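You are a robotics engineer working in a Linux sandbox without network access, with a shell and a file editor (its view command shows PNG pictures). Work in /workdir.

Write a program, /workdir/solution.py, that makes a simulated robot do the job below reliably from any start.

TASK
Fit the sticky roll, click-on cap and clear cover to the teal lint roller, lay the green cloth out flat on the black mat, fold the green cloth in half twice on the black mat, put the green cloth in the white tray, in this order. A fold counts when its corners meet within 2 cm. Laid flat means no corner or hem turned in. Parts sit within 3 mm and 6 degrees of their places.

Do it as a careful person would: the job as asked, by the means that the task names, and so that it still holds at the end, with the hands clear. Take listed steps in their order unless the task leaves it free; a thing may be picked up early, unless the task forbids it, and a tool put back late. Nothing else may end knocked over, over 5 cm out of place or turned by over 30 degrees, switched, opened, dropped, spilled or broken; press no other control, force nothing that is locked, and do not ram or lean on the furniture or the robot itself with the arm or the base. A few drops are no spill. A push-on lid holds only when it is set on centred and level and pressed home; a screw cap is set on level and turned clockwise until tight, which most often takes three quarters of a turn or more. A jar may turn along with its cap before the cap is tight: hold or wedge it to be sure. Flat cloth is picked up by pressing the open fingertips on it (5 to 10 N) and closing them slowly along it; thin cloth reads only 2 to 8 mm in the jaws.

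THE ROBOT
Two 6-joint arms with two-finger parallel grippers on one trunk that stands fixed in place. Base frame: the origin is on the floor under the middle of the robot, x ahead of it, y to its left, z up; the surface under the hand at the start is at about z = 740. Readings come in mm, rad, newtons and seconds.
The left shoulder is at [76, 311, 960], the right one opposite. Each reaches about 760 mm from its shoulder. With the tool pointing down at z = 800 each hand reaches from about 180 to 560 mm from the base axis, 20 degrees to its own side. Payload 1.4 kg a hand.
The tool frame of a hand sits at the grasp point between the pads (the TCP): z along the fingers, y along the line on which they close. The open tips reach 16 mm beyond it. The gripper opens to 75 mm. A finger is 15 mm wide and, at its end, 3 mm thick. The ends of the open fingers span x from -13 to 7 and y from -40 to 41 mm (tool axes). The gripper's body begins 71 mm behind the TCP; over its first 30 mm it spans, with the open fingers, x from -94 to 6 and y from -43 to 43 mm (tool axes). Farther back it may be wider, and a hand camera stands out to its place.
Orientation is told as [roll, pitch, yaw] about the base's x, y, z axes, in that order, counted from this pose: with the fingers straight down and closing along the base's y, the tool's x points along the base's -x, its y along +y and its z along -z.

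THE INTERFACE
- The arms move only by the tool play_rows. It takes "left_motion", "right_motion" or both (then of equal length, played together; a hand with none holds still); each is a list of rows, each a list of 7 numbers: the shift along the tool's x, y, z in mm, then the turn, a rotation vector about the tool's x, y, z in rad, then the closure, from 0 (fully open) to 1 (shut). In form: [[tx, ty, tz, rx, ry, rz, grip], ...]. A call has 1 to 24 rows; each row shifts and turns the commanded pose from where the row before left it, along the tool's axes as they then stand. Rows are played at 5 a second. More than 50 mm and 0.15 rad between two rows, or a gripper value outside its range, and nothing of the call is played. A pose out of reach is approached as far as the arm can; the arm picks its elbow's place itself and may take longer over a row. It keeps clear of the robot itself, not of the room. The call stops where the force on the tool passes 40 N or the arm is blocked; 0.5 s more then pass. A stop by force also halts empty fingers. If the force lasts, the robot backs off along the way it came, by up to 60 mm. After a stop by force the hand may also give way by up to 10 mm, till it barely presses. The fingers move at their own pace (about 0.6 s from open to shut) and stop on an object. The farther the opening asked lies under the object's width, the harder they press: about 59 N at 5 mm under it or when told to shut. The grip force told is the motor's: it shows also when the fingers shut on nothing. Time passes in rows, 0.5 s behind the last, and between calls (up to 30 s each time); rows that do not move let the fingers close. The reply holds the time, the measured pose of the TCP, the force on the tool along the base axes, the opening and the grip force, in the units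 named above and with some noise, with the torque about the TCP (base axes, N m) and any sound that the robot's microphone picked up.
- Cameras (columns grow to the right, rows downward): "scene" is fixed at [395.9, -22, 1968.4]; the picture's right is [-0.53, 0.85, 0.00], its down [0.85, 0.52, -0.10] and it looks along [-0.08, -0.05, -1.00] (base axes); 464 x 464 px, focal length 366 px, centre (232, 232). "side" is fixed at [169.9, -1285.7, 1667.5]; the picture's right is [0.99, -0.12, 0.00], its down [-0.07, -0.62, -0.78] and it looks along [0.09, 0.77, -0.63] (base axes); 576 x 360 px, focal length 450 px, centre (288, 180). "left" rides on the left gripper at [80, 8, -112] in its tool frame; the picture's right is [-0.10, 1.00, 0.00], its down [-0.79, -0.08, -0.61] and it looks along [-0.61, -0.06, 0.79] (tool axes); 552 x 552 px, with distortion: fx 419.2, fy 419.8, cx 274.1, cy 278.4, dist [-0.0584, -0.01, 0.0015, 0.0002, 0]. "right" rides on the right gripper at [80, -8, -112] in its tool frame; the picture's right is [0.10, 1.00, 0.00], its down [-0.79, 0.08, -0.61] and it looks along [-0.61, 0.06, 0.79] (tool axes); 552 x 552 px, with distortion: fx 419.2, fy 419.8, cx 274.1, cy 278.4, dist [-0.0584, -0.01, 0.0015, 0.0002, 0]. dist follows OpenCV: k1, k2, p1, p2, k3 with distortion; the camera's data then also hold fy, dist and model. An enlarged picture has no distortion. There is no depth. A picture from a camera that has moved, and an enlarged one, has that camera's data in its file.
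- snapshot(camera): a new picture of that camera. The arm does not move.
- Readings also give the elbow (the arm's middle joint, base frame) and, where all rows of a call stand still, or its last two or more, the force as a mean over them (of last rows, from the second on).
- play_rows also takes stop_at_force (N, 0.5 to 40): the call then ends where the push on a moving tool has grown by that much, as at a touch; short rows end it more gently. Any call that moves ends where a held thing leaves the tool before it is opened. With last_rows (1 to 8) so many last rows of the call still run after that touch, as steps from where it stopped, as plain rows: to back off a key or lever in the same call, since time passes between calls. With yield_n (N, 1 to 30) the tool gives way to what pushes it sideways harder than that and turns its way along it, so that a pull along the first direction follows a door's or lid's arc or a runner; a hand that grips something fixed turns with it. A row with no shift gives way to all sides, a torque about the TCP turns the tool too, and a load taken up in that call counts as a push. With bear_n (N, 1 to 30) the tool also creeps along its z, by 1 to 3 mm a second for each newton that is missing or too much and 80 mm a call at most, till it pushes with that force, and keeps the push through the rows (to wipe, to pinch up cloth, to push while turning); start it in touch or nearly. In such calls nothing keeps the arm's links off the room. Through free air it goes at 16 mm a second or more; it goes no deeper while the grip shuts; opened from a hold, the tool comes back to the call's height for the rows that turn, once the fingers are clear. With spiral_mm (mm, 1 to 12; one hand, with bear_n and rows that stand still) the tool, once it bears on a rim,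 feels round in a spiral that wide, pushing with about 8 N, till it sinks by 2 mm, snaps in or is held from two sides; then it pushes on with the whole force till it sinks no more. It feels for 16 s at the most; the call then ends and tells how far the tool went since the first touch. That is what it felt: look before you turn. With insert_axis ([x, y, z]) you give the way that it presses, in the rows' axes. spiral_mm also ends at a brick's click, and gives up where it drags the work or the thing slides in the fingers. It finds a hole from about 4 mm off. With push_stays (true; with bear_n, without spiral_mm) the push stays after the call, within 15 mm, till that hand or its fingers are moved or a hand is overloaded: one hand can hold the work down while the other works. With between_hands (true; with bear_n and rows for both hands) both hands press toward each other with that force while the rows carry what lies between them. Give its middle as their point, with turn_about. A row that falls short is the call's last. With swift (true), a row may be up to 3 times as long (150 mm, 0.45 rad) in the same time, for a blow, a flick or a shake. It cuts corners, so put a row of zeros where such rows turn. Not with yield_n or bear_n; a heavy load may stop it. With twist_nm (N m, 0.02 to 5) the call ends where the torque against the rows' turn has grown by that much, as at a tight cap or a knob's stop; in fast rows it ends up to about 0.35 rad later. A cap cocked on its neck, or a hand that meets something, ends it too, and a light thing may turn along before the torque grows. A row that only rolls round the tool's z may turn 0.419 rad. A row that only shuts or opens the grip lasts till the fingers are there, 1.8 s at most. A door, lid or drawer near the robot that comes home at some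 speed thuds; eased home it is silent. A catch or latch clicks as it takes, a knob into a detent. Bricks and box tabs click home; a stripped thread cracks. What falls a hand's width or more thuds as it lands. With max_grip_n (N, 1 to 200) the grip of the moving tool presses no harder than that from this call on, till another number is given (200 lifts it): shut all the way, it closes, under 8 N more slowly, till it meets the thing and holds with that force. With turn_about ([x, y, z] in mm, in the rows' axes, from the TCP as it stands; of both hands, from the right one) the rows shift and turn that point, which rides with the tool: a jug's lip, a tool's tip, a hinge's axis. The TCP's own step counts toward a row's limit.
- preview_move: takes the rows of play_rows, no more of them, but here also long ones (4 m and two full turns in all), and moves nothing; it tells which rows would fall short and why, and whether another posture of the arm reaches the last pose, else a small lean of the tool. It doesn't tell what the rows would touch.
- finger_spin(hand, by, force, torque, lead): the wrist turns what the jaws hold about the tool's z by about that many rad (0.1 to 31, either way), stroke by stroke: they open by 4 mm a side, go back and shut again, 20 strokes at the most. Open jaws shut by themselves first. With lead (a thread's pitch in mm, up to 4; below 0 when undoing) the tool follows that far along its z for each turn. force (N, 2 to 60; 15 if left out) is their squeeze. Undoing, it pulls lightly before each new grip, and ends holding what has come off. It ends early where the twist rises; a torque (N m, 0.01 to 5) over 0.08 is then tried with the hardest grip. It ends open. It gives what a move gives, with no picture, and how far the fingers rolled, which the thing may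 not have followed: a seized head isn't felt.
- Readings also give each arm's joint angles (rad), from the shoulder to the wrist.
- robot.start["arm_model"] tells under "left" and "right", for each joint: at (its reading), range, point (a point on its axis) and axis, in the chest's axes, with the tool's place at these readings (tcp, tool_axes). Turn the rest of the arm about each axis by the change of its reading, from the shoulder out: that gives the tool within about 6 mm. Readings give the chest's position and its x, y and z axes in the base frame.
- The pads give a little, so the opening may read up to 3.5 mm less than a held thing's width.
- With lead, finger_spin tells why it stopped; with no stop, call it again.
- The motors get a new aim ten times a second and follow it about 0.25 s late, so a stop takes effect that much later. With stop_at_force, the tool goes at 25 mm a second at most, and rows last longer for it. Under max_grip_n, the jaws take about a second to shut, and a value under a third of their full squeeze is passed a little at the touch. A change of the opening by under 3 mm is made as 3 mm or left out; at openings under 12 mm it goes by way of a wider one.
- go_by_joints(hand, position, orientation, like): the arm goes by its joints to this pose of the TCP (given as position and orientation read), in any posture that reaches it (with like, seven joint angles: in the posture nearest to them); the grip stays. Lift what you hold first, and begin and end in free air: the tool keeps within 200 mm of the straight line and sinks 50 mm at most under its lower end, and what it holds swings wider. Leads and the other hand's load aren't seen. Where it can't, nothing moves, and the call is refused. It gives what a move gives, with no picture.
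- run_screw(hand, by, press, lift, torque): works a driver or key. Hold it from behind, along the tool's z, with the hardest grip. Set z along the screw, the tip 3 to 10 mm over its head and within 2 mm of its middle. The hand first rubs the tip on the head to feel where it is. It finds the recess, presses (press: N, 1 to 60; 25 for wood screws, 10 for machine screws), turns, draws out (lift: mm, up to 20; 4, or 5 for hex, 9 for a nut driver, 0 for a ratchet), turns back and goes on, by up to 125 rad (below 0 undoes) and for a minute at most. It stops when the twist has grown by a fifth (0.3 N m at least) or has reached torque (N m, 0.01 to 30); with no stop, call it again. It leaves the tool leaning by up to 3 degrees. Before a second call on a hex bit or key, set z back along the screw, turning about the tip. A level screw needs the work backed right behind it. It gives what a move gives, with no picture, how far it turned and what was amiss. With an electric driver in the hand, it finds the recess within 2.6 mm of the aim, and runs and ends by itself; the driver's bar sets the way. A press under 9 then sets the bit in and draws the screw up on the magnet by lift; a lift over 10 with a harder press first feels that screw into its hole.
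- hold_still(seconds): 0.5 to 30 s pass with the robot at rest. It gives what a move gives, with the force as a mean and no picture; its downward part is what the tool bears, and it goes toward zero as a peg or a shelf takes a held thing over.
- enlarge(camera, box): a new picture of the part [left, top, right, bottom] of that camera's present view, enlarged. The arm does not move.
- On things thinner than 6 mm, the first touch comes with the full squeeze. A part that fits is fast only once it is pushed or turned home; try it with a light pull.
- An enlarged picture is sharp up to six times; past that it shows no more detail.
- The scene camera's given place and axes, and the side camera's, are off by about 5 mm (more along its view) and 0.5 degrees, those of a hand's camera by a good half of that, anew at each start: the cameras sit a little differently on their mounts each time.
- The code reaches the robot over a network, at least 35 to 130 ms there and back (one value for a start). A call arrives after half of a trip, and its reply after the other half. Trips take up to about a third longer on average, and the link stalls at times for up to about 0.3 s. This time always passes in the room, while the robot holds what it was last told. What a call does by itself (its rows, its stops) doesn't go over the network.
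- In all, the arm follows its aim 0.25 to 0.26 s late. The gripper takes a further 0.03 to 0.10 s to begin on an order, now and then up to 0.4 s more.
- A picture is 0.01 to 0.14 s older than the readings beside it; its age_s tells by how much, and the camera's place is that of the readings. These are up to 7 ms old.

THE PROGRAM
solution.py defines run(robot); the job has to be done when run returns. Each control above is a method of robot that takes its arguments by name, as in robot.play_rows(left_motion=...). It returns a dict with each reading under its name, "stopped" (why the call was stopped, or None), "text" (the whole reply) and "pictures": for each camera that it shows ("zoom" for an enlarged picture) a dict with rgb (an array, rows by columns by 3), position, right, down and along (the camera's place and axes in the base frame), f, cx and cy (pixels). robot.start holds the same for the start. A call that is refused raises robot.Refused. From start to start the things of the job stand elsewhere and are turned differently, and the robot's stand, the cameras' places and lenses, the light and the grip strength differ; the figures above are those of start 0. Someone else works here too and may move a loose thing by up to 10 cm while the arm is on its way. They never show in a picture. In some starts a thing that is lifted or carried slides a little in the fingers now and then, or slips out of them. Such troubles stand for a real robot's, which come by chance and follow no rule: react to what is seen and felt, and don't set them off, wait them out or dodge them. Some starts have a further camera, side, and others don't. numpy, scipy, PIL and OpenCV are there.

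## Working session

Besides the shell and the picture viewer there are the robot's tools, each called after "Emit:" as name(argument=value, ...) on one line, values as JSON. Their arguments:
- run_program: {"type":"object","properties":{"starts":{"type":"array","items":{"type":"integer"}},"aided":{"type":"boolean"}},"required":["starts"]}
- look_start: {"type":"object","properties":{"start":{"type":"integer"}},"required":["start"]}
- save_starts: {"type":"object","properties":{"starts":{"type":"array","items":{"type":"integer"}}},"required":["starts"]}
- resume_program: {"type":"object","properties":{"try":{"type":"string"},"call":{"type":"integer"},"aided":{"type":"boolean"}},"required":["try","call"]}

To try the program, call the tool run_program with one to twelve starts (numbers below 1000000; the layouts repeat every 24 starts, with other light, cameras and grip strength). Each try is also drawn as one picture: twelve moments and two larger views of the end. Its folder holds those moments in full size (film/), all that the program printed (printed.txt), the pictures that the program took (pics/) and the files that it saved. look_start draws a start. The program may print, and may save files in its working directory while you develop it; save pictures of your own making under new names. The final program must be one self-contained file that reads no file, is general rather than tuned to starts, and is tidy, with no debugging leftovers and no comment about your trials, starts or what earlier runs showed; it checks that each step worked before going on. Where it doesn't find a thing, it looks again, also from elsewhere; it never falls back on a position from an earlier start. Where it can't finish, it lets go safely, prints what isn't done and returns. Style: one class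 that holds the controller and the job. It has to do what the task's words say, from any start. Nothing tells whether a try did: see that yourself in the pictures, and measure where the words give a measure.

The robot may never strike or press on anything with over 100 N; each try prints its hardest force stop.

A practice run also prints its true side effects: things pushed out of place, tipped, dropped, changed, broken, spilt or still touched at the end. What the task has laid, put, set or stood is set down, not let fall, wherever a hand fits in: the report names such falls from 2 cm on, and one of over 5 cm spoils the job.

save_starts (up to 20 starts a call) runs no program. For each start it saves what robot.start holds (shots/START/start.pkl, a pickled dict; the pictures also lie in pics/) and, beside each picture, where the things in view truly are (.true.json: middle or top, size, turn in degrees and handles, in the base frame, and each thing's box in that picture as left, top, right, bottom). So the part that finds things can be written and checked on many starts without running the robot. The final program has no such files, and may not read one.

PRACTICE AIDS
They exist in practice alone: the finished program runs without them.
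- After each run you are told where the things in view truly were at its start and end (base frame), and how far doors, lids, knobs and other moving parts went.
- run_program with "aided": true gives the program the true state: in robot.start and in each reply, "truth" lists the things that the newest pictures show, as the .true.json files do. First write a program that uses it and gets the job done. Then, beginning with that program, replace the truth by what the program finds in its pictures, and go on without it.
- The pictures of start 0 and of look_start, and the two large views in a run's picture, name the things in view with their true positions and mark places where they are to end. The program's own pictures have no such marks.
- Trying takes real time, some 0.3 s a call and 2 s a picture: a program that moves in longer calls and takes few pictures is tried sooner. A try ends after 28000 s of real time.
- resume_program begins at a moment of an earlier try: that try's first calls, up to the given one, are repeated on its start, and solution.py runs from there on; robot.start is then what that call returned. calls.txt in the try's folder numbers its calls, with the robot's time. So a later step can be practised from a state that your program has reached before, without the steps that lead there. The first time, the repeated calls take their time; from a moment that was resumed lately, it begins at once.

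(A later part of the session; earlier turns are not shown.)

```bash
cd /workdir && cat build.sh && wc -l src/*.py && cat src/a_head.py src/b_parts.py
```

```text
#!/bin/bash
# usage: build.sh [experiment file [checkpoints...]]
cd /workdir
if [ -n "$1" ]; then cat src/[a-y]_*.py dev/dbg.py "$1" > solution.py; shift
 python3 - "$@" >> solution.py <<'P'
import sys,base64,zlib,pickle
R={}
for f in sys.argv[1:]:
    b=open(f,'rb').read(); C=pickle.loads(b); R[tuple(C['reading']['left_position'])+tuple(C['reading']['right_position'])+(C['reading']['time'],)]=base64.b64encode(zlib.compress(b)); print(f,'resume at call',C['n'],file=sys.stderr)
print('RESUMES=',R)
P
else cat src/[a-z]_*.py > solution.py; fi
python3 -m py_compile solution.py && date
   368 src/a_head.py
   295 src/b_parts.py
   190 src/b_shape.py
   425 src/c_ctrl.py
   432 src/d_roller.py
   413 src/e_cloth.py
    31 src/z_run.py
  2154 total
"""Assembles a lint roller, then spreads, folds and stows a cloth with two soft arms.

Lengths are in mm, angles in rad, poses are 4 x 4 matrices in the base frame.
"""
import itertools

import cv2
import numpy as np
from scipy import ndimage, optimize
from scipy.spatial.transform import Rotation

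deg = np.radians
UP = np.array([0.0, 0.0, 1.0])
HANDS = ("left", "right")
SIDE = {"left": 1.0, "right": -1.0}
OTHER = {"left": "right", "right": "left"}

# The arms. Joint order: base, shoulder, elbow, wrist pitch, wrist yaw, roll.
TOOL_DOWN = np.diag([-1.0, 1.0, -1.0])
TOOL_AHEAD = np.array([[0.0, 0.0, 1.0], [0.0, 1.0, 0.0], [-1.0, 0.0, 0.0]])
LINKS = np.array([[20.0, 0, 0], [0, 0, 264.0], [245.0, 0, 60.0], [74.0, 0, 0]])
WRIST_TO_TCP = np.array([44.0, 0.0, 166.3])
JOINT_LOW = np.array([-2.4, -0.55, -1.10, -1.47, -1.45, -1.98])
JOINT_HIGH = np.array([2.4, 2.0, 1.40, 1.47, 1.45, 1.98])
STIFFNESS = np.array([75e3, 75e3, 75e3, 17e3, 17e3, 17e3])  # N mm per rad
FRICTION_LAG = deg([0.25, 0.72, 0.42, 0.35, 0.30, 0.32])
MOTOR_PLAY = deg([0.16, 0.05, 0.01, 0.02, 0.06, 0.04])  # the link trails the motor
WEIGHT_PLAY = deg([0.0, 0.05, 0.0, 0.13, 0.08, 0.07])  # the link hangs on one flank of its gears
FLEX = deg([0.0, 0.05, 0.0, 0.25, 0.36, 0.0])  # per N m
OPENING = 75.0
TIP = 16.0
PINCH_FORCE, PAT_FORCE = 11.5, 8.0  # N, as asked of the motors; their friction takes a part
GENTLE_GRIP, FIRM_GRIP = 10.0, 28.0  # N
NO_LOAD = np.zeros((0, 4))

# Straight pieces of a finger's outline as its camera sees it: two ends and the way outward,
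# each as (x, distance from the pad's face, z).
FINGER_EDGES = np.array([
    [[4.6, 0.4, 16.0], [4.6, 1.2, 16.0], [1, 0, 1]],
    [[4.0, 4.7, 12.0], [5.0, 7.4, -8.0], [0, 1, 0]],
    [[6.0, 10.1, -19.0], [6.0, 19.8, -42.0], [0, 1, 0]],
    [[-2.9, 0.0, 14.5], [-7.0, 0.0, 11.0], [0, -1, 0]],
    [[-15.9, 0.0, 1.0], [-37.2, 0.0, -32.0], [0, -1, 0]]])

TABLE = 740.0
MAT_SIZE = np.array([440.0, 490.0])
CLOTH_SIDE = 315.0
PINCH, INSET = 40.0, 14.0  # from which opening, and how far inside its edges, one layer is pinched
WIDE_PINCH, WIDE_INSET = 66.0, 23.0  # the same for two layers
CREASE = 4.0  # the length of cloth that a pinch takes up for good
STAGGER = 4.0  # the first fold ends so far to the right, as the inner layer comes out longer in the second
MEETING = 16.5  # corners that look farther apart are folded anew
SPRING = 56.0  # how far beyond the fingertips a folded end of two layers comes to lie
# Distance ahead and height of the fingertips as they lay the hanging cloth down. The way is flat
# where the lower hem touches, so that the hem trails and is not tucked under.
LAYING = ((380, 335), (380, 300), (355, 290), (330, 280), (305, 270), (280, 255), (250, 230), (35, 17), (0, 5))
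STROKE = ((0.0, 0.75), (0.45, 0.6), (0.7, 0.3), (0.75, 0.0))  # the way over a flap, in shares of its length
FINE = 4  # points of a joint path between two stations
SQUARE = np.array([[-1.0, -1.0], [1.0, -1.0], [1.0, 1.0], [-1.0, 1.0]])
TRAY_SIDE, TRAY_FLOOR, TRAY_RIM = 212.0, 4.0, 25.0
TABLE_LOW, TABLE_HIGH = np.array([-240.0, -560.0]), np.array([450.0, 900.0])  # from the mat's middle


class Trouble(Exception):
    """A step of the job could not be done."""


SETBACKS = (Trouble, ValueError, IndexError, cv2.error)  # the others come of pictures that make no sense


# ---------------------------------------------------------------- geometry

def unit(vectors):
    vectors = np.asarray(vectors, float)
    return vectors / np.maximum(np.linalg.norm(vectors, axis=-1, keepdims=True), 1e-9)


def turn(axis, angle):
    """Rotation matrices about the x, y or z axis (0, 1, 2)."""
    angle = np.asarray(angle, float)
    i, j = (axis + 1) % 3, (axis + 2) % 3
    matrix = np.zeros(angle.shape + (3, 3))
    matrix[..., axis, axis] = 1.0
    matrix[..., i, i] = matrix[..., j, j] = np.cos(angle)
    matrix[..., j, i] = np.sin(angle)
    matrix[..., i, j] = -np.sin(angle)
    return matrix


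def make_pose(position, rotation):
    position, rotation = np.asarray(position, float), np.asarray(rotation, float)
    pose = np.zeros(np.broadcast_shapes(position.shape[:-1], rotation.shape[:-2]) + (4, 4))
    pose[..., :3, :3], pose[..., :3, 3], pose[..., 3, 3] = rotation, position, 1.0
    return pose


def small_pose(shift_and_turn):
    return make_pose(shift_and_turn[..., :3], Rotation.from_rotvec(shift_and_turn[..., 3:]).as_matrix())


def tool_pose(position, yaw, tilt, roll=0.0):
    """The tool at a point, its fingers leaning by `tilt` from straight down toward `yaw`."""
    return make_pose(position, turn(2, yaw) @ turn(1, -np.asarray(tilt)) @ turn(0, roll) @ TOOL_DOWN)


def shifted(pose, shift):
    return make_pose(pose[..., :3, 3] + shift, pose[..., :3, :3])


def backed(pose, distance):
    """A tool pose drawn back along the fingers."""
    return shifted(pose, -distance * pose[..., :3, 2])


def transform(pose, points):
    return np.asarray(points, float) @ np.swapaxes(pose[..., :3, :3], -1, -2) + pose[..., None, :3, 3]


def rotation_between(start, end):
    """The rotation vector from one pose to another, in the axes of the first."""
    return Rotation.from_matrix(start[:3, :3].T @ end[:3, :3]).as_rotvec()


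def blend(start, end, fractions):
    """Poses on the straight way between two poses."""
    fractions = np.asarray(fractions, float)[:, None]
    turns = Rotation.from_rotvec(fractions * rotation_between(start, end)).as_matrix()
    return make_pose(start[:3, 3] + fractions * (end[:3, 3] - start[:3, 3]), start[:3, :3] @ turns)


def along_polyline(corners, fractions):
    """Points at given fractions of each side of an open polyline, with the sides' directions."""
    sides = np.diff(corners, axis=0)
    points = corners[:-1, None] + np.asarray(fractions)[None, :, None] * sides[:, None]
    return points.reshape(-1, corners.shape[1]), np.repeat(unit(sides), len(fractions), axis=0)


def resampled(path, count):
    """A path with so many points, spread evenly over those that it has."""
    places = np.linspace(0, len(path) - 1, count)
    return np.column_stack([np.interp(places, np.arange(len(path)), column) for column in np.transpose(path)])


def robust_fit(misfits, start, rounds=4, soft=1.5):
    """Parameters that make the misfits small, outliers aside; each is expected to be 0 +- 1."""
    values, identity = np.array(start, float), np.eye(len(start))
    for _ in range(rounds):
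        base = misfits(values)
        slopes = np.column_stack([(misfits(values + 1e-3 * step) - base) / 1e-3 for step in identity])
        change = np.zeros(len(values))
        for _ in range(6):
            weighted = slopes.T / (1.0 + ((base + slopes @ change) / soft) ** 2)
            change = -np.linalg.solve(weighted @ slopes + identity, weighted @ base + values)
        values = values + change
    return values


# ---------------------------------------------------------------- kinematics

def arm_base(hand):
    return np.array([60.0, 300.0 * SIDE[hand], 960.0])


def bearing(hand, place):
    """The direction in which an arm reaches for a place."""
    away = np.asarray(place)[..., :2] - arm_base(hand)[:2]
    return np.arctan2(away[..., 1], away[..., 0])


def arm_chain(hand, joints):
    """Tool pose, the places of base, shoulder, elbow, wrist pitch and wrist, and the joint axes."""
    joints = np.asarray(joints, float)
    swing = turn(2, joints[..., 0])
    pitches = np.cumsum(joints[..., 1:4], axis=-1)
    frames = [swing] + [swing @ turn(1, pitches[..., i]) for i in range(3)]
    places = [np.broadcast_to(arm_base(hand), joints.shape[:-1] + (3,))]
    for frame, link in zip(frames, LINKS):
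        places.append(places[-1] + frame @ link)
    rotation = frames[3] @ turn(2, joints[..., 4]) @ turn(0, joints[..., 5]) @ TOOL_AHEAD
    axes = [swing[..., 2]] + [swing[..., 1]] * 3 + [frames[3][..., 2], rotation[..., 2]]
    pose = make_pose(places[4] + rotation @ WRIST_TO_TCP, rotation)
    return pose, np.stack(places, axis=-2), np.stack(axes, axis=-2)


def forward(hand, joints):
    return arm_chain(hand, joints)[0]


def inverse(hand, pose):
    """Joint angles for tool poses; a pose out of reach gives a stretched elbow."""
    rotation = pose[..., :3, :3]
    wrist = pose[..., :3, 3] - rotation @ WRIST_TO_TCP - arm_base(hand)
    swing = np.arctan2(wrist[..., 1], wrist[..., 0])
    local = turn(2, -swing) @ rotation @ TOOL_AHEAD.T
    pitch = np.arctan2(-local[..., 2, 0], local[..., 0, 0])
    yaw = np.arcsin(np.clip(local[..., 1, 0], -1, 1))
    roll = np.arctan2(-local[..., 1, 2], local[..., 1, 1])
    out = np.hypot(wrist[..., 0], wrist[..., 1]) - LINKS[0, 0] - LINKS[3, 0] * np.cos(pitch)
    high = wrist[..., 2] + LINKS[3, 0] * np.sin(pitch)
    upper, fore = np.linalg.norm(LINKS[1:3], axis=1)
    bend = np.arccos(np.clip((out ** 2 + high ** 2 - upper ** 2 - fore ** 2) / (2 * upper * fore), -1, 1))
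    shoulder = np.arctan2(out, high) - np.arctan2(fore * np.sin(bend), upper + fore * np.cos(bend))
    elbow = bend - np.arctan2(LINKS[2, 0], LINKS[2, 2])
    return np.stack([swing, shoulder, elbow, pitch - shoulder - elbow, yaw, roll], axis=-1)


def jacobian(hand, joints):
    """Shift of the TCP for each radian of each joint, one row a joint."""
    pose, places, axes = arm_chain(hand, joints)
    return np.cross(axes, pose[..., None, :3, 3] - places[..., [0, 1, 2, 3, 4, 4], :])


def sag(hand, joints):
    """How far the arm's weight turns each link away from its motor."""
    pose, places, axes = arm_chain(hand, joints)
    masses = [(places[..., 1:3, :].mean(axis=-2), 1.2, 1), (places[..., 2:4, :].mean(axis=-2), 1.0, 2),
              (places[..., 4, :], 0.85, 3), (transform(pose, [[-40, 0, -90]])[..., 0, :], 0.7, 5)]
    torques = np.zeros(axes.shape[:-1])
    for centre, mass, last in masses:
        levers = centre[..., None, :] - places[..., [0, 1, 2, 3, 4, 4], :]
        torques += np.sum(np.cross(levers, -0.00981 * mass * UP) * axes, axis=-1) * (np.arange(6) <= last)
    return FLEX * torques + WEIGHT_PLAY * np.tanh(torques / 0.05)


def base_error(hand, shift_and_turn):
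    """The motion that takes an arm from its nominal place to its true one."""
    base = arm_base(hand)
    return shifted(small_pose(shift_and_turn), base) @ make_pose(-base, np.eye(3))


def hand_spheres(width):
    """The gripper with its camera as spheres (x, y, z, radius) in the tool frame."""
    spheres = [(80, 0, -114, 22), (55, 0, -117, 11), (30, 0, -119, 9), (5, 0, -121, 9),
               (-44, 0, -115, 35), (-44, 0, -150, 35), (-44, 0, -185, 35), (-86, 0, -105, 18)]
    spheres += [(x, y, -86, 15) for x in (-8, -35, -62, -82) for y in (-31, 0, 31)]
    for z, thick, xs in ((12, 4, (2, -4)), (0, 8, (2, -12)), (-15, 12, (0, -16, -30)),
                         (-32, 18, (-3, -25, -48)), (-50, 24, (-6, -30, -55, -80)),
                         (-68, 26, (-7, -35, -62, -82))):
        spheres += [(x, side * (width + thick) / 2, z, thick / 2) for x in xs for side in (-1, 1)]
    return np.array(spheres, float)


def arm_spheres(hand, joints, in_hand):
    """Centres and radii of spheres that cover the arm and those given in the tool frame."""
    pose, places, axes = arm_chain(hand, joints)
    shoulder, elbow, pitch, wrist = (places[..., i, :] for i in range(1, 5))
    links = [(wrist + 62 * axes[..., 4, :], 42), (pitch, 42), (elbow, 52)]
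    links += [(elbow + (pitch - elbow) * t, 42) for t in (0.2, 0.4, 0.6, 0.8)]
    links += [(shoulder + (elbow - shoulder) * t, 40) for t in (0.4, 0.7)]
    centres = np.concatenate([transform(pose, in_hand[:, :3]),
                              np.stack([centre for centre, _ in links], axis=-2)], axis=-2)
    return centres, np.concatenate([in_hand[:, 3], [radius for _, radius in links]])


# ---------------------------------------------------------------- pictures

def camera_pose(picture):
    axes = np.column_stack([picture["right"], picture["down"], picture["along"]])
    return make_pose(picture["position"], Rotation.from_matrix(axes).as_matrix())


def project(view, points, pose=None):
    """Pixel places of points; those behind the camera come out far off the picture."""
    pose = view["pose"] if pose is None else pose
    local = (np.asarray(points, float) - pose[:3, 3]) @ pose[:3, :3]
    depth = local[..., 2:]
    return np.where(depth > 5.0, view["f"] * local[..., :2] / np.maximum(depth, 5.0) + view["centre"], -1e4)


def rays(view, pixels):
    flat = (np.asarray(pixels, float) - view["centre"]) / view["f"]
    return unit(np.concatenate([flat, np.ones(flat.shape[:-1] + (1,))], axis=-1) @ view["pose"][:3, :3].T)


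def at_height(view, pixels, z):
    """The points at height z that are seen at these pixels."""
    origin, directions = view["pose"][:3, 3], rays(view, pixels)
    return origin + directions * (np.asarray(z)[..., None] - origin[2]) / np.minimum(directions[..., 2:], -1e-3)


def sample(image, pixels, outside=np.nan):
    return ndimage.map_coordinates(image, [pixels[..., 1] - 0.5, pixels[..., 0] - 0.5], order=1, cval=outside)


def brightness(view, blur=1.0):
    return ndimage.gaussian_filter(np.log(view["rgb"].astype(np.float32).mean(axis=2) + 8.0), blur)


def plan_image(view, low, high, z, step):
    """The picture drawn on the level plane at height z; rows run along x, columns along y."""
    xs, ys = np.arange(low[0], high[0], step), np.arange(low[1], high[1], step)
    grid = np.stack(np.broadcast_arrays(xs[:, None], ys[None, :], z), axis=-1)
    pixels = (project(view, grid) - 0.5).astype(np.float32)
    return cv2.remap(view["rgb"], pixels[..., 0], pixels[..., 1], cv2.INTER_LINEAR)


def outward_normals(view, points, tangents, outward):
    """Pixel places of outline points, and the outline's outward normals in the picture."""
    pixels = project(view, points)
    along = unit(project(view, points + 0.2 * tangents) - pixels)
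    normals = np.column_stack([-along[:, 1], along[:, 0]])
    facing = np.sum((project(view, points + 0.2 * outward) - pixels) * normals, axis=1)
    return pixels, normals * np.where(facing < 0, -1.0, 1.0)[:, None]


def rising_edges(image, pixels, normals, reach, least, share=0.0):
    """The first rise of `image` along each normal that has a share of the steepest one there.
< truncated lines 330-397 >
...                     (8, 182.3, 1), (6.8, 183.5, 0), (0, 183.5, 0)]),
    "roll": np.array([(0, 0, 0), (24, 0, 1), (24, 100, 1), (18, 100, 1), (0, 100, 0)], float),
    "cap": np.array([(0, 0, 0), (21, 0, 1), (21, 11.5, 0), (19.5, 13, 0), (0, 13, 0)]),
    "cover": np.array([(0, 0, 0), (27.5, 0, 1), (27.5, 5.5, 1), (27.5, 118.4, 1), (25.9, 120, 1), (0, 120, 0)])}
# Where each part is held: its width and the height there, and the point of the tool that goes to its axis.
GRIPS = {"roller": (34.0, 150.0, (-3, 0, 0)), "roll": (48.0, 70.0, (-3, 0, 0)),
         "cap": (42.0, 8.0, (-1, 0, 12)), "cover": (55.0, 88.0, (-3, 0, 0))}
LYING = {"roller": deg(95.5), "roll": deg(90), "cap": deg(90), "cover": deg(90)}  # how far each can tip over
SEATS = {"roll": 74.0, "cap": 175.0, "cover": 74.0}  # height of each part's foot on the roller
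TURNS = deg(np.arange(-180, 180, 15))
SPINS = make_pose(np.zeros(3), turn(2, TURNS))  # turns of a part about its axis, which all look alike
CIRCLE = SPINS[:, :3, 0]


def part_height(name):
    return PROFILES[name][-1, 1]


def part_radius(name):
    return PROFILES[name][:, 0].max()


def standing(place, height=0.0, yaw=0.0):
    """The pose of an upright part whose foot is so high over a place."""
    return make_pose(place + height * UP, turn(2, yaw))


def lifted(pose, height):
    """A part's pose moved along its own axis."""
    return shifted(pose, height * pose[..., :3, 2])


def midpoint(name, pose):
    return lifted(pose, part_height(name) / 2)[..., :3, 3]


def resting(name, place, tip, yaw=0.0):
    """The pose of a part that rests on a place, with its top tipped over by an angle toward `yaw`."""
    radii, heights, _ = PROFILES[name].T
    foot = -part_height(name) / 2 * np.sin(tip), 0.0, np.max(radii * abs(np.sin(tip)) - heights * np.cos(tip))
    return standing(place, 0.0, yaw) @ make_pose(foot, turn(1, tip))


def upright(pose):
    return pose[2, 2] > 0.9


def on_end(pose):
    return abs(pose[2, 2]) > 0.9


def settled(name, pose):
    """The pose in which a part comes to rest on the table, from one that is near to it."""
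    place = on_table(midpoint(name, pose))
    if abs(pose[2, 2]) > 0.4:
        return resting(name, place, np.pi * (pose[2, 2] < 0), bearing("left", place))
    return resting(name, place, LYING[name], direction(pose[:2, 2]))


def turned_over(name, pose):
    return pose @ make_pose(part_height(name) * UP, turn(0, np.pi))


def on_table(points):
    return np.insert(np.asarray(points, float)[..., :2], 2, TABLE, axis=-1)


def around(place, radius, low, high):
    """The corners of an upright box about a place, between two heights over the table."""
    return np.array([[place[0] + x, place[1] + y, TABLE + z]
                     for x in (-radius, radius) for y in (-radius, radius) for z in (low, high)])


def part_spheres(name):
    """Small spheres (x, y, z, radius) that line a part's surface."""
    radii, heights, _ = PROFILES[name].T
    levels = np.linspace(6.5, heights[-1] - 6.5, int(heights[-1] / 25) + 1)
    angles = np.linspace(0, 2 * np.pi, 8, endpoint=False)
    return np.array([[radius * np.cos(angle), radius * np.sin(angle), z, 6.5]
                     for z, radius in zip(levels, np.interp(levels, heights, radii) - 5.0) for angle in angles])


def nominal_holds(name, tilts):
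    """Ways to hold a part, as poses of the tool in the part's frame."""
    _, height, pad = GRIPS[name]
    poses = tool_pose([0.0, 0.0, height], 0.0, tilts)
    return shifted(poses, -poses[:, :3, :3] @ pad)


def body_outline(profile, eye):
    """Points and tangents of the edges of a round body that face an eye, in the body's frame."""
    radii, heights, shows = profile.T
    widening, rise = np.diff(radii), np.diff(heights)
    distance, facing = np.hypot(eye[0], eye[1]), np.arctan2(eye[1], eye[0])
    points, tangents = [], []
    for i in range(1, len(profile) - 1):
        angles = np.linspace(-np.pi, np.pi, int(2.5 * radii[i]), endpoint=False)
        below, above = (rise[k] * (distance * np.cos(angles) - radii[i]) > widening[k] * (eye[2] - heights[i])
                        for k in (i - 1, i))
        angles = angles[(below != above) | (below & (shows[i] > 0))] + facing
        flat = np.column_stack([np.cos(angles), np.sin(angles), 0 * angles])
        points.append(radii[i] * flat + heights[i] * UP)
        tangents.append(np.cross(UP, flat))
        if rise[i] > 5.0 and widening[i] == 0 and distance > radii[i]:
            levels = np.arange(heights[i] + 1.5, heights[i + 1], 2.5)
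            for angle in facing + np.arccos(radii[i] / distance) * np.array([-1, 1]):
                points.append(radii[i] * np.array([np.cos(angle), np.sin(angle), 0]) + np.outer(levels, UP))
                tangents.append(np.tile(UP, (len(levels), 1)))
    return np.vstack(points), np.vstack(tangents)


def hidden(points, eye, name, pose):
    """Which points a part hides from an eye."""
    lengths = np.arange(3.0, 220.0, 3.0)[:, None, None]
    probes = transform(np.linalg.inv(pose), points + lengths * unit(eye - points))
    radii = np.interp(probes[..., 2], PROFILES[name][:, 1], PROFILES[name][:, 0], left=0, right=0)
    return np.any(np.hypot(probes[..., 0], probes[..., 1]) < radii - 0.3, axis=0)


def seen_outline(view, group, pose, blockers=()):
    """The visible edges of parts stacked as [(name, height)], in the frame of the group."""
    eye = transform(np.linalg.inv(pose), [view["pose"][:3, 3]])[0]
    solids = [(name, make_pose(height * UP, np.eye(3))) for name, height in group]
    outlines = [body_outline(PROFILES[name], eye - height * UP) for name, height in group]
    points = np.vstack([outline[0] + height * UP for outline, (_, height) in zip(outlines, group)])
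    tangents = np.vstack([outline[1] for outline in outlines])
    seen = in_sight(view["mask"], project(view, transform(pose, points)), 8)
    for name, place in solids + [(name, np.linalg.inv(pose) @ place) for name, place in blockers]:
        if name != "cover":
            seen &= ~hidden(points, eye, name, place)
    return points[seen], tangents[seen]


def edge_normals(view, pose, points, tangents):
    return outward_normals(view, transform(pose, points), tangents @ pose[:3, :3].T, np.zeros(3))


def lookup(image, pixels):
    pixels = (pixels - 0.5).astype(np.float32)
    return cv2.remap(image, pixels[..., 0], pixels[..., 1], cv2.INTER_LINEAR, borderMode=cv2.BORDER_REPLICATE)


def edge_field(image, blur):
    """For each pixel how clearly an edge runs through it, as cosine and sine of twice its direction."""
    smooth = np.log(cv2.GaussianBlur(image.astype(np.float32), (0, 0), 1.3) + 12.0)
    down, across = np.gradient(smooth, axis=(0, 1))
    strength = np.sum(across ** 2 + down ** 2, axis=2, keepdims=True) + 0.012 ** 2
    field = np.dstack([np.sum(across ** 2 - down ** 2, axis=2), np.sum(2 * across * down, axis=2)]) / strength
    return cv2.GaussianBlur(field, (0, 0), blur)


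def best_match(view, outline, pose, candidates, blur):
    """Of several poses near a given one, that whose outline follows the picture's edges best."""
    points, tangents = (part[::max(1, len(part) // 120)] for part in outline)
    x, y = edge_normals(view, pose, points, tangents)[1].T
    field = lookup(edge_field(view["rgb"], blur), project(view, transform(candidates, points)))
    return candidates[np.sum(field * np.column_stack([x * x - y * y, 2 * x * y]), axis=(1, 2)).argmax()]


def nearest_edges(image, pixels, normals, reach):
    """The clear change of colour that is nearest to each pixel along its normal, and whether there is one."""
    steps = np.arange(-reach - 1.5, reach + 1.75, 0.5)
    sideways = normals[:, None, ::-1] * [1, -1]
    profile = np.mean([lookup(image, pixels[:, None] + steps[:, None] * normals[:, None] + offset * sideways)
                       for offset in (-2, 0, 2)], axis=0)
    slope = np.linalg.norm(profile[:, 4:] - profile[:, :-4], axis=2) / (profile.mean(axis=(1, 2))[:, None] + 20.0)
    before, top, after = slope[:, :-2], slope[:, 1:-1], slope[:, 2:]
    worth = np.where((top >= before) & (top > after), top / (top + 0.15) * np.exp(-(steps[3:-3] / reach) ** 2), 0.0)
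    at = np.arange(len(pixels)), worth.argmax(axis=1)
    fine = (before[at] - after[at]) / (2 * np.minimum(before[at] - 2 * top[at] + after[at], -1e-9))
    return pixels + (steps[3:-3][at[1]] + 0.5 * fine)[:, None] * normals, (worth[at] > 0) & (top[at] > 0.03)


def fit_body(view, group, pose, spread, search=(), pivot=0.0, blockers=()):
    """The pose of stacked parts that fits the picture's edges, and the share of their outline that is found.

    `spread` tells how far the given pose may be off in each shift and turn about a point of the axis,
    and how far the body may be squeezed along its y; `search` lists (index into these, values) to try first.
    """
    lift = standing(np.zeros(3), pivot)
    outline = seen_outline(view, group, pose, blockers)
    if len(outline[0]) < 25:
        return pose, 0.0
    scale = view["f"] / np.linalg.norm(transform(pose, outline[0]).mean(axis=0) - view["pose"][:3, 3])
    if search:
        grids = np.meshgrid(*[values for _, values in search])
        changes = np.zeros((grids[0].size, 6))
        changes[:, [index for index, _ in search]] = np.column_stack([grid.ravel() for grid in grids])
        candidates = pose @ lift @ small_pose(changes) @ np.linalg.inv(lift)
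        pose = best_match(view, outline, pose, candidates, max(1.0, 0.5 * scale))
    image, start, scaled = cv2.GaussianBlur(view["rgb"].astype(np.float32), (0, 0), 0.8), pose @ lift, np.zeros(7)

    def moved(values):
        squeeze = np.diag(1.0 + values[6] * spread[6] * np.array([1, -1, 0, 0]))
        return start @ small_pose((values * spread)[:6]) @ squeeze @ np.linalg.inv(lift)

    def misfits(values):
        return np.sum((project(view, transform(moved(values), points)) - places) * normals, axis=1) * found

    for reach in (2.0, 1.2, 0.8):
        points, tangents = seen_outline(view, group, moved(scaled), blockers)
        if len(points) < 25:
            return pose, 0.0
        pixels, normals = edge_normals(view, moved(scaled), points, tangents)
        places, found = nearest_edges(image, pixels, normals, max(3, round(reach * scale)))
        noise, weight = max(1.0, 0.6 * reach * scale), np.sqrt(min(1.0, 60 / len(points)))
        scaled = robust_fit(lambda values: weight * misfits(values) / noise, scaled, rounds=2, soft=0.6 * weight)
    return moved(np.append(scaled[:6], 0.0)), np.mean(found & (np.abs(misfits(scaled)) < max(0.8, 0.4 * scale)))


# ---------------------------------------------------------------- finding things

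# Colours as the logarithms of red and of blue over green, with how far each may be off.
TINTS = {"roller": (-0.7, 0.03, 0.4), "roll": (0.035, -0.055, 0.28), "cap": (0.6, -0.7, 0.3),
         "cover": (-0.05, 0.0, 0.15), "cloth": (-0.5, -0.65, 0.4)}


def chroma(image):
    logs = np.log(cv2.GaussianBlur(image.astype(np.float32), (0, 0), 1.0) + 6.0)
    return logs[..., [0, 2]] - logs[..., 1:2]


def tinted(image, cast, name):
    """Which pixels have about the colour of a thing."""
    return np.linalg.norm(chroma(image) - cast - TINTS[name][:2], axis=2) < TINTS[name][2]


def likeness(image, cast, name):
    """How far each pixel's colour goes from grey toward that of a thing, from 0 to 1."""
    tint = np.array(TINTS[name][:2])
    return np.clip((chroma(image) - cast) @ tint / (tint @ tint), 0.0, 1.0) * tinted(image, cast, name)


def silhouette(view, group, pose, z, low, step, size):
    """Stacked parts as they show in a square plan image at height z."""
    mask = np.zeros((size, size), np.uint8)
    for name, foot in group:
        rings = PROFILES[name][:, :1, None] * CIRCLE + (foot + PROFILES[name][:, 1:2, None]) * UP
        flat = (at_height(view, project(view, transform(pose, rings)), z)[..., :2] - low) / step
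        for band in np.concatenate([flat[:-1], flat[1:]], axis=1):
            cv2.fillConvexPoly(mask, cv2.convexHull(np.int32(16 * band[:, ::-1].clip(-size, 2 * size))), 1, shift=4)
    return mask


def colour_match(view, group, poses, reach):
    """Of several poses that whose silhouette stands out most by its colour, when shifted a little; and how much."""
    name, step, half = group[0][0], 3.0, 45
    middle = midpoint(name, poses[0])
    low, steps = middle[:2] - step * half, int(reach / step)
    plan = plan_image(view, low - step * steps, middle[:2] + step * (half + steps + 0.5), middle[2], step)
    like = np.float32(np.max([likeness(plan, view["cast"], part) for part, _ in group], axis=0))
    best = -1.0, poses[0]
    for pose in poses:
        mask = silhouette(view, group, pose, middle[2], low, step, 2 * half + 1)
        fringe = cv2.dilate(mask, np.ones((7, 7))) - mask
        scores = cv2.matchTemplate(like, np.float32(mask / (mask.sum() + 1) - fringe / (fringe.sum() + 1)), cv2.TM_CCORR)
        if scores.max() > best[0]:
            shift = np.subtract(np.unravel_index(scores.argmax(), scores.shape), steps)
            best = scores.max(), shifted(pose, np.append(step * shift, 0.0))
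    return best


def spot(view, group, low, high):
    """Likely poses of a part with their merits: upright and lying, at the clearest patches of its colour."""
    name, step = group[0][0], 3.0
    like = likeness(plan_image(view, low, high, TABLE + 20.0, step), view["cast"], name)
    patches = cv2.GaussianBlur(like, (0, 0), 4.0) - cv2.GaussianBlur(like, (0, 0), 12.0)
    peaks = np.argwhere((patches == ndimage.maximum_filter(patches, 25)) & (patches > 0.12))
    pixels = project(view, on_table(low + step * peaks[np.argsort(-patches[tuple(peaks.T)])[:6]]) + 20.0 * UP)
    guesses = []
    for pixel, (tip, yaws) in itertools.product(pixels, ((0.0, np.zeros(1)), (LYING[name], deg(np.arange(0, 360, 10))))):
        place = at_height(view, pixel, midpoint(name, resting(name, TABLE * UP, tip))[2])
        guesses.append(colour_match(view, group, resting(name, on_table(place), tip, yaws), 54.0))
    return sorted((guess for guess in guesses if guess[0] > 0.25), key=lambda guess: -guess[0])[:4]


def wrong_way_round(view, name, pose):
    """Whether the open foot of cap or cover shows where the pose has its top."""
    ends = np.array([[0.0, 0.0, 0.0], part_height(name) * UP])
    facing = unit(view["pose"][:3, 3] - midpoint(name, pose)) @ pose[:3, 2]
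    if name == "cap" and abs(facing) > 0.5:
        middle, ring = (sample(brightness(view), project(view, transform(pose, ends[int(facing > 0)] + radius * CIRCLE))).mean()
                        for radius in (4.0, 15.0))
        return (middle < ring - 0.2) == (facing > 0)
    if name == "cover" and not on_end(pose) and 0.25 < abs(facing) < 0.93:
        redness = ndimage.gaussian_filter(chroma(view["rgb"])[..., 0], 2.0)
        foot, top = (sample(redness, project(view, transform(pose, end + 11.0 * CIRCLE))).mean() for end in ends)
        return top > foot + 0.006
    return False
```

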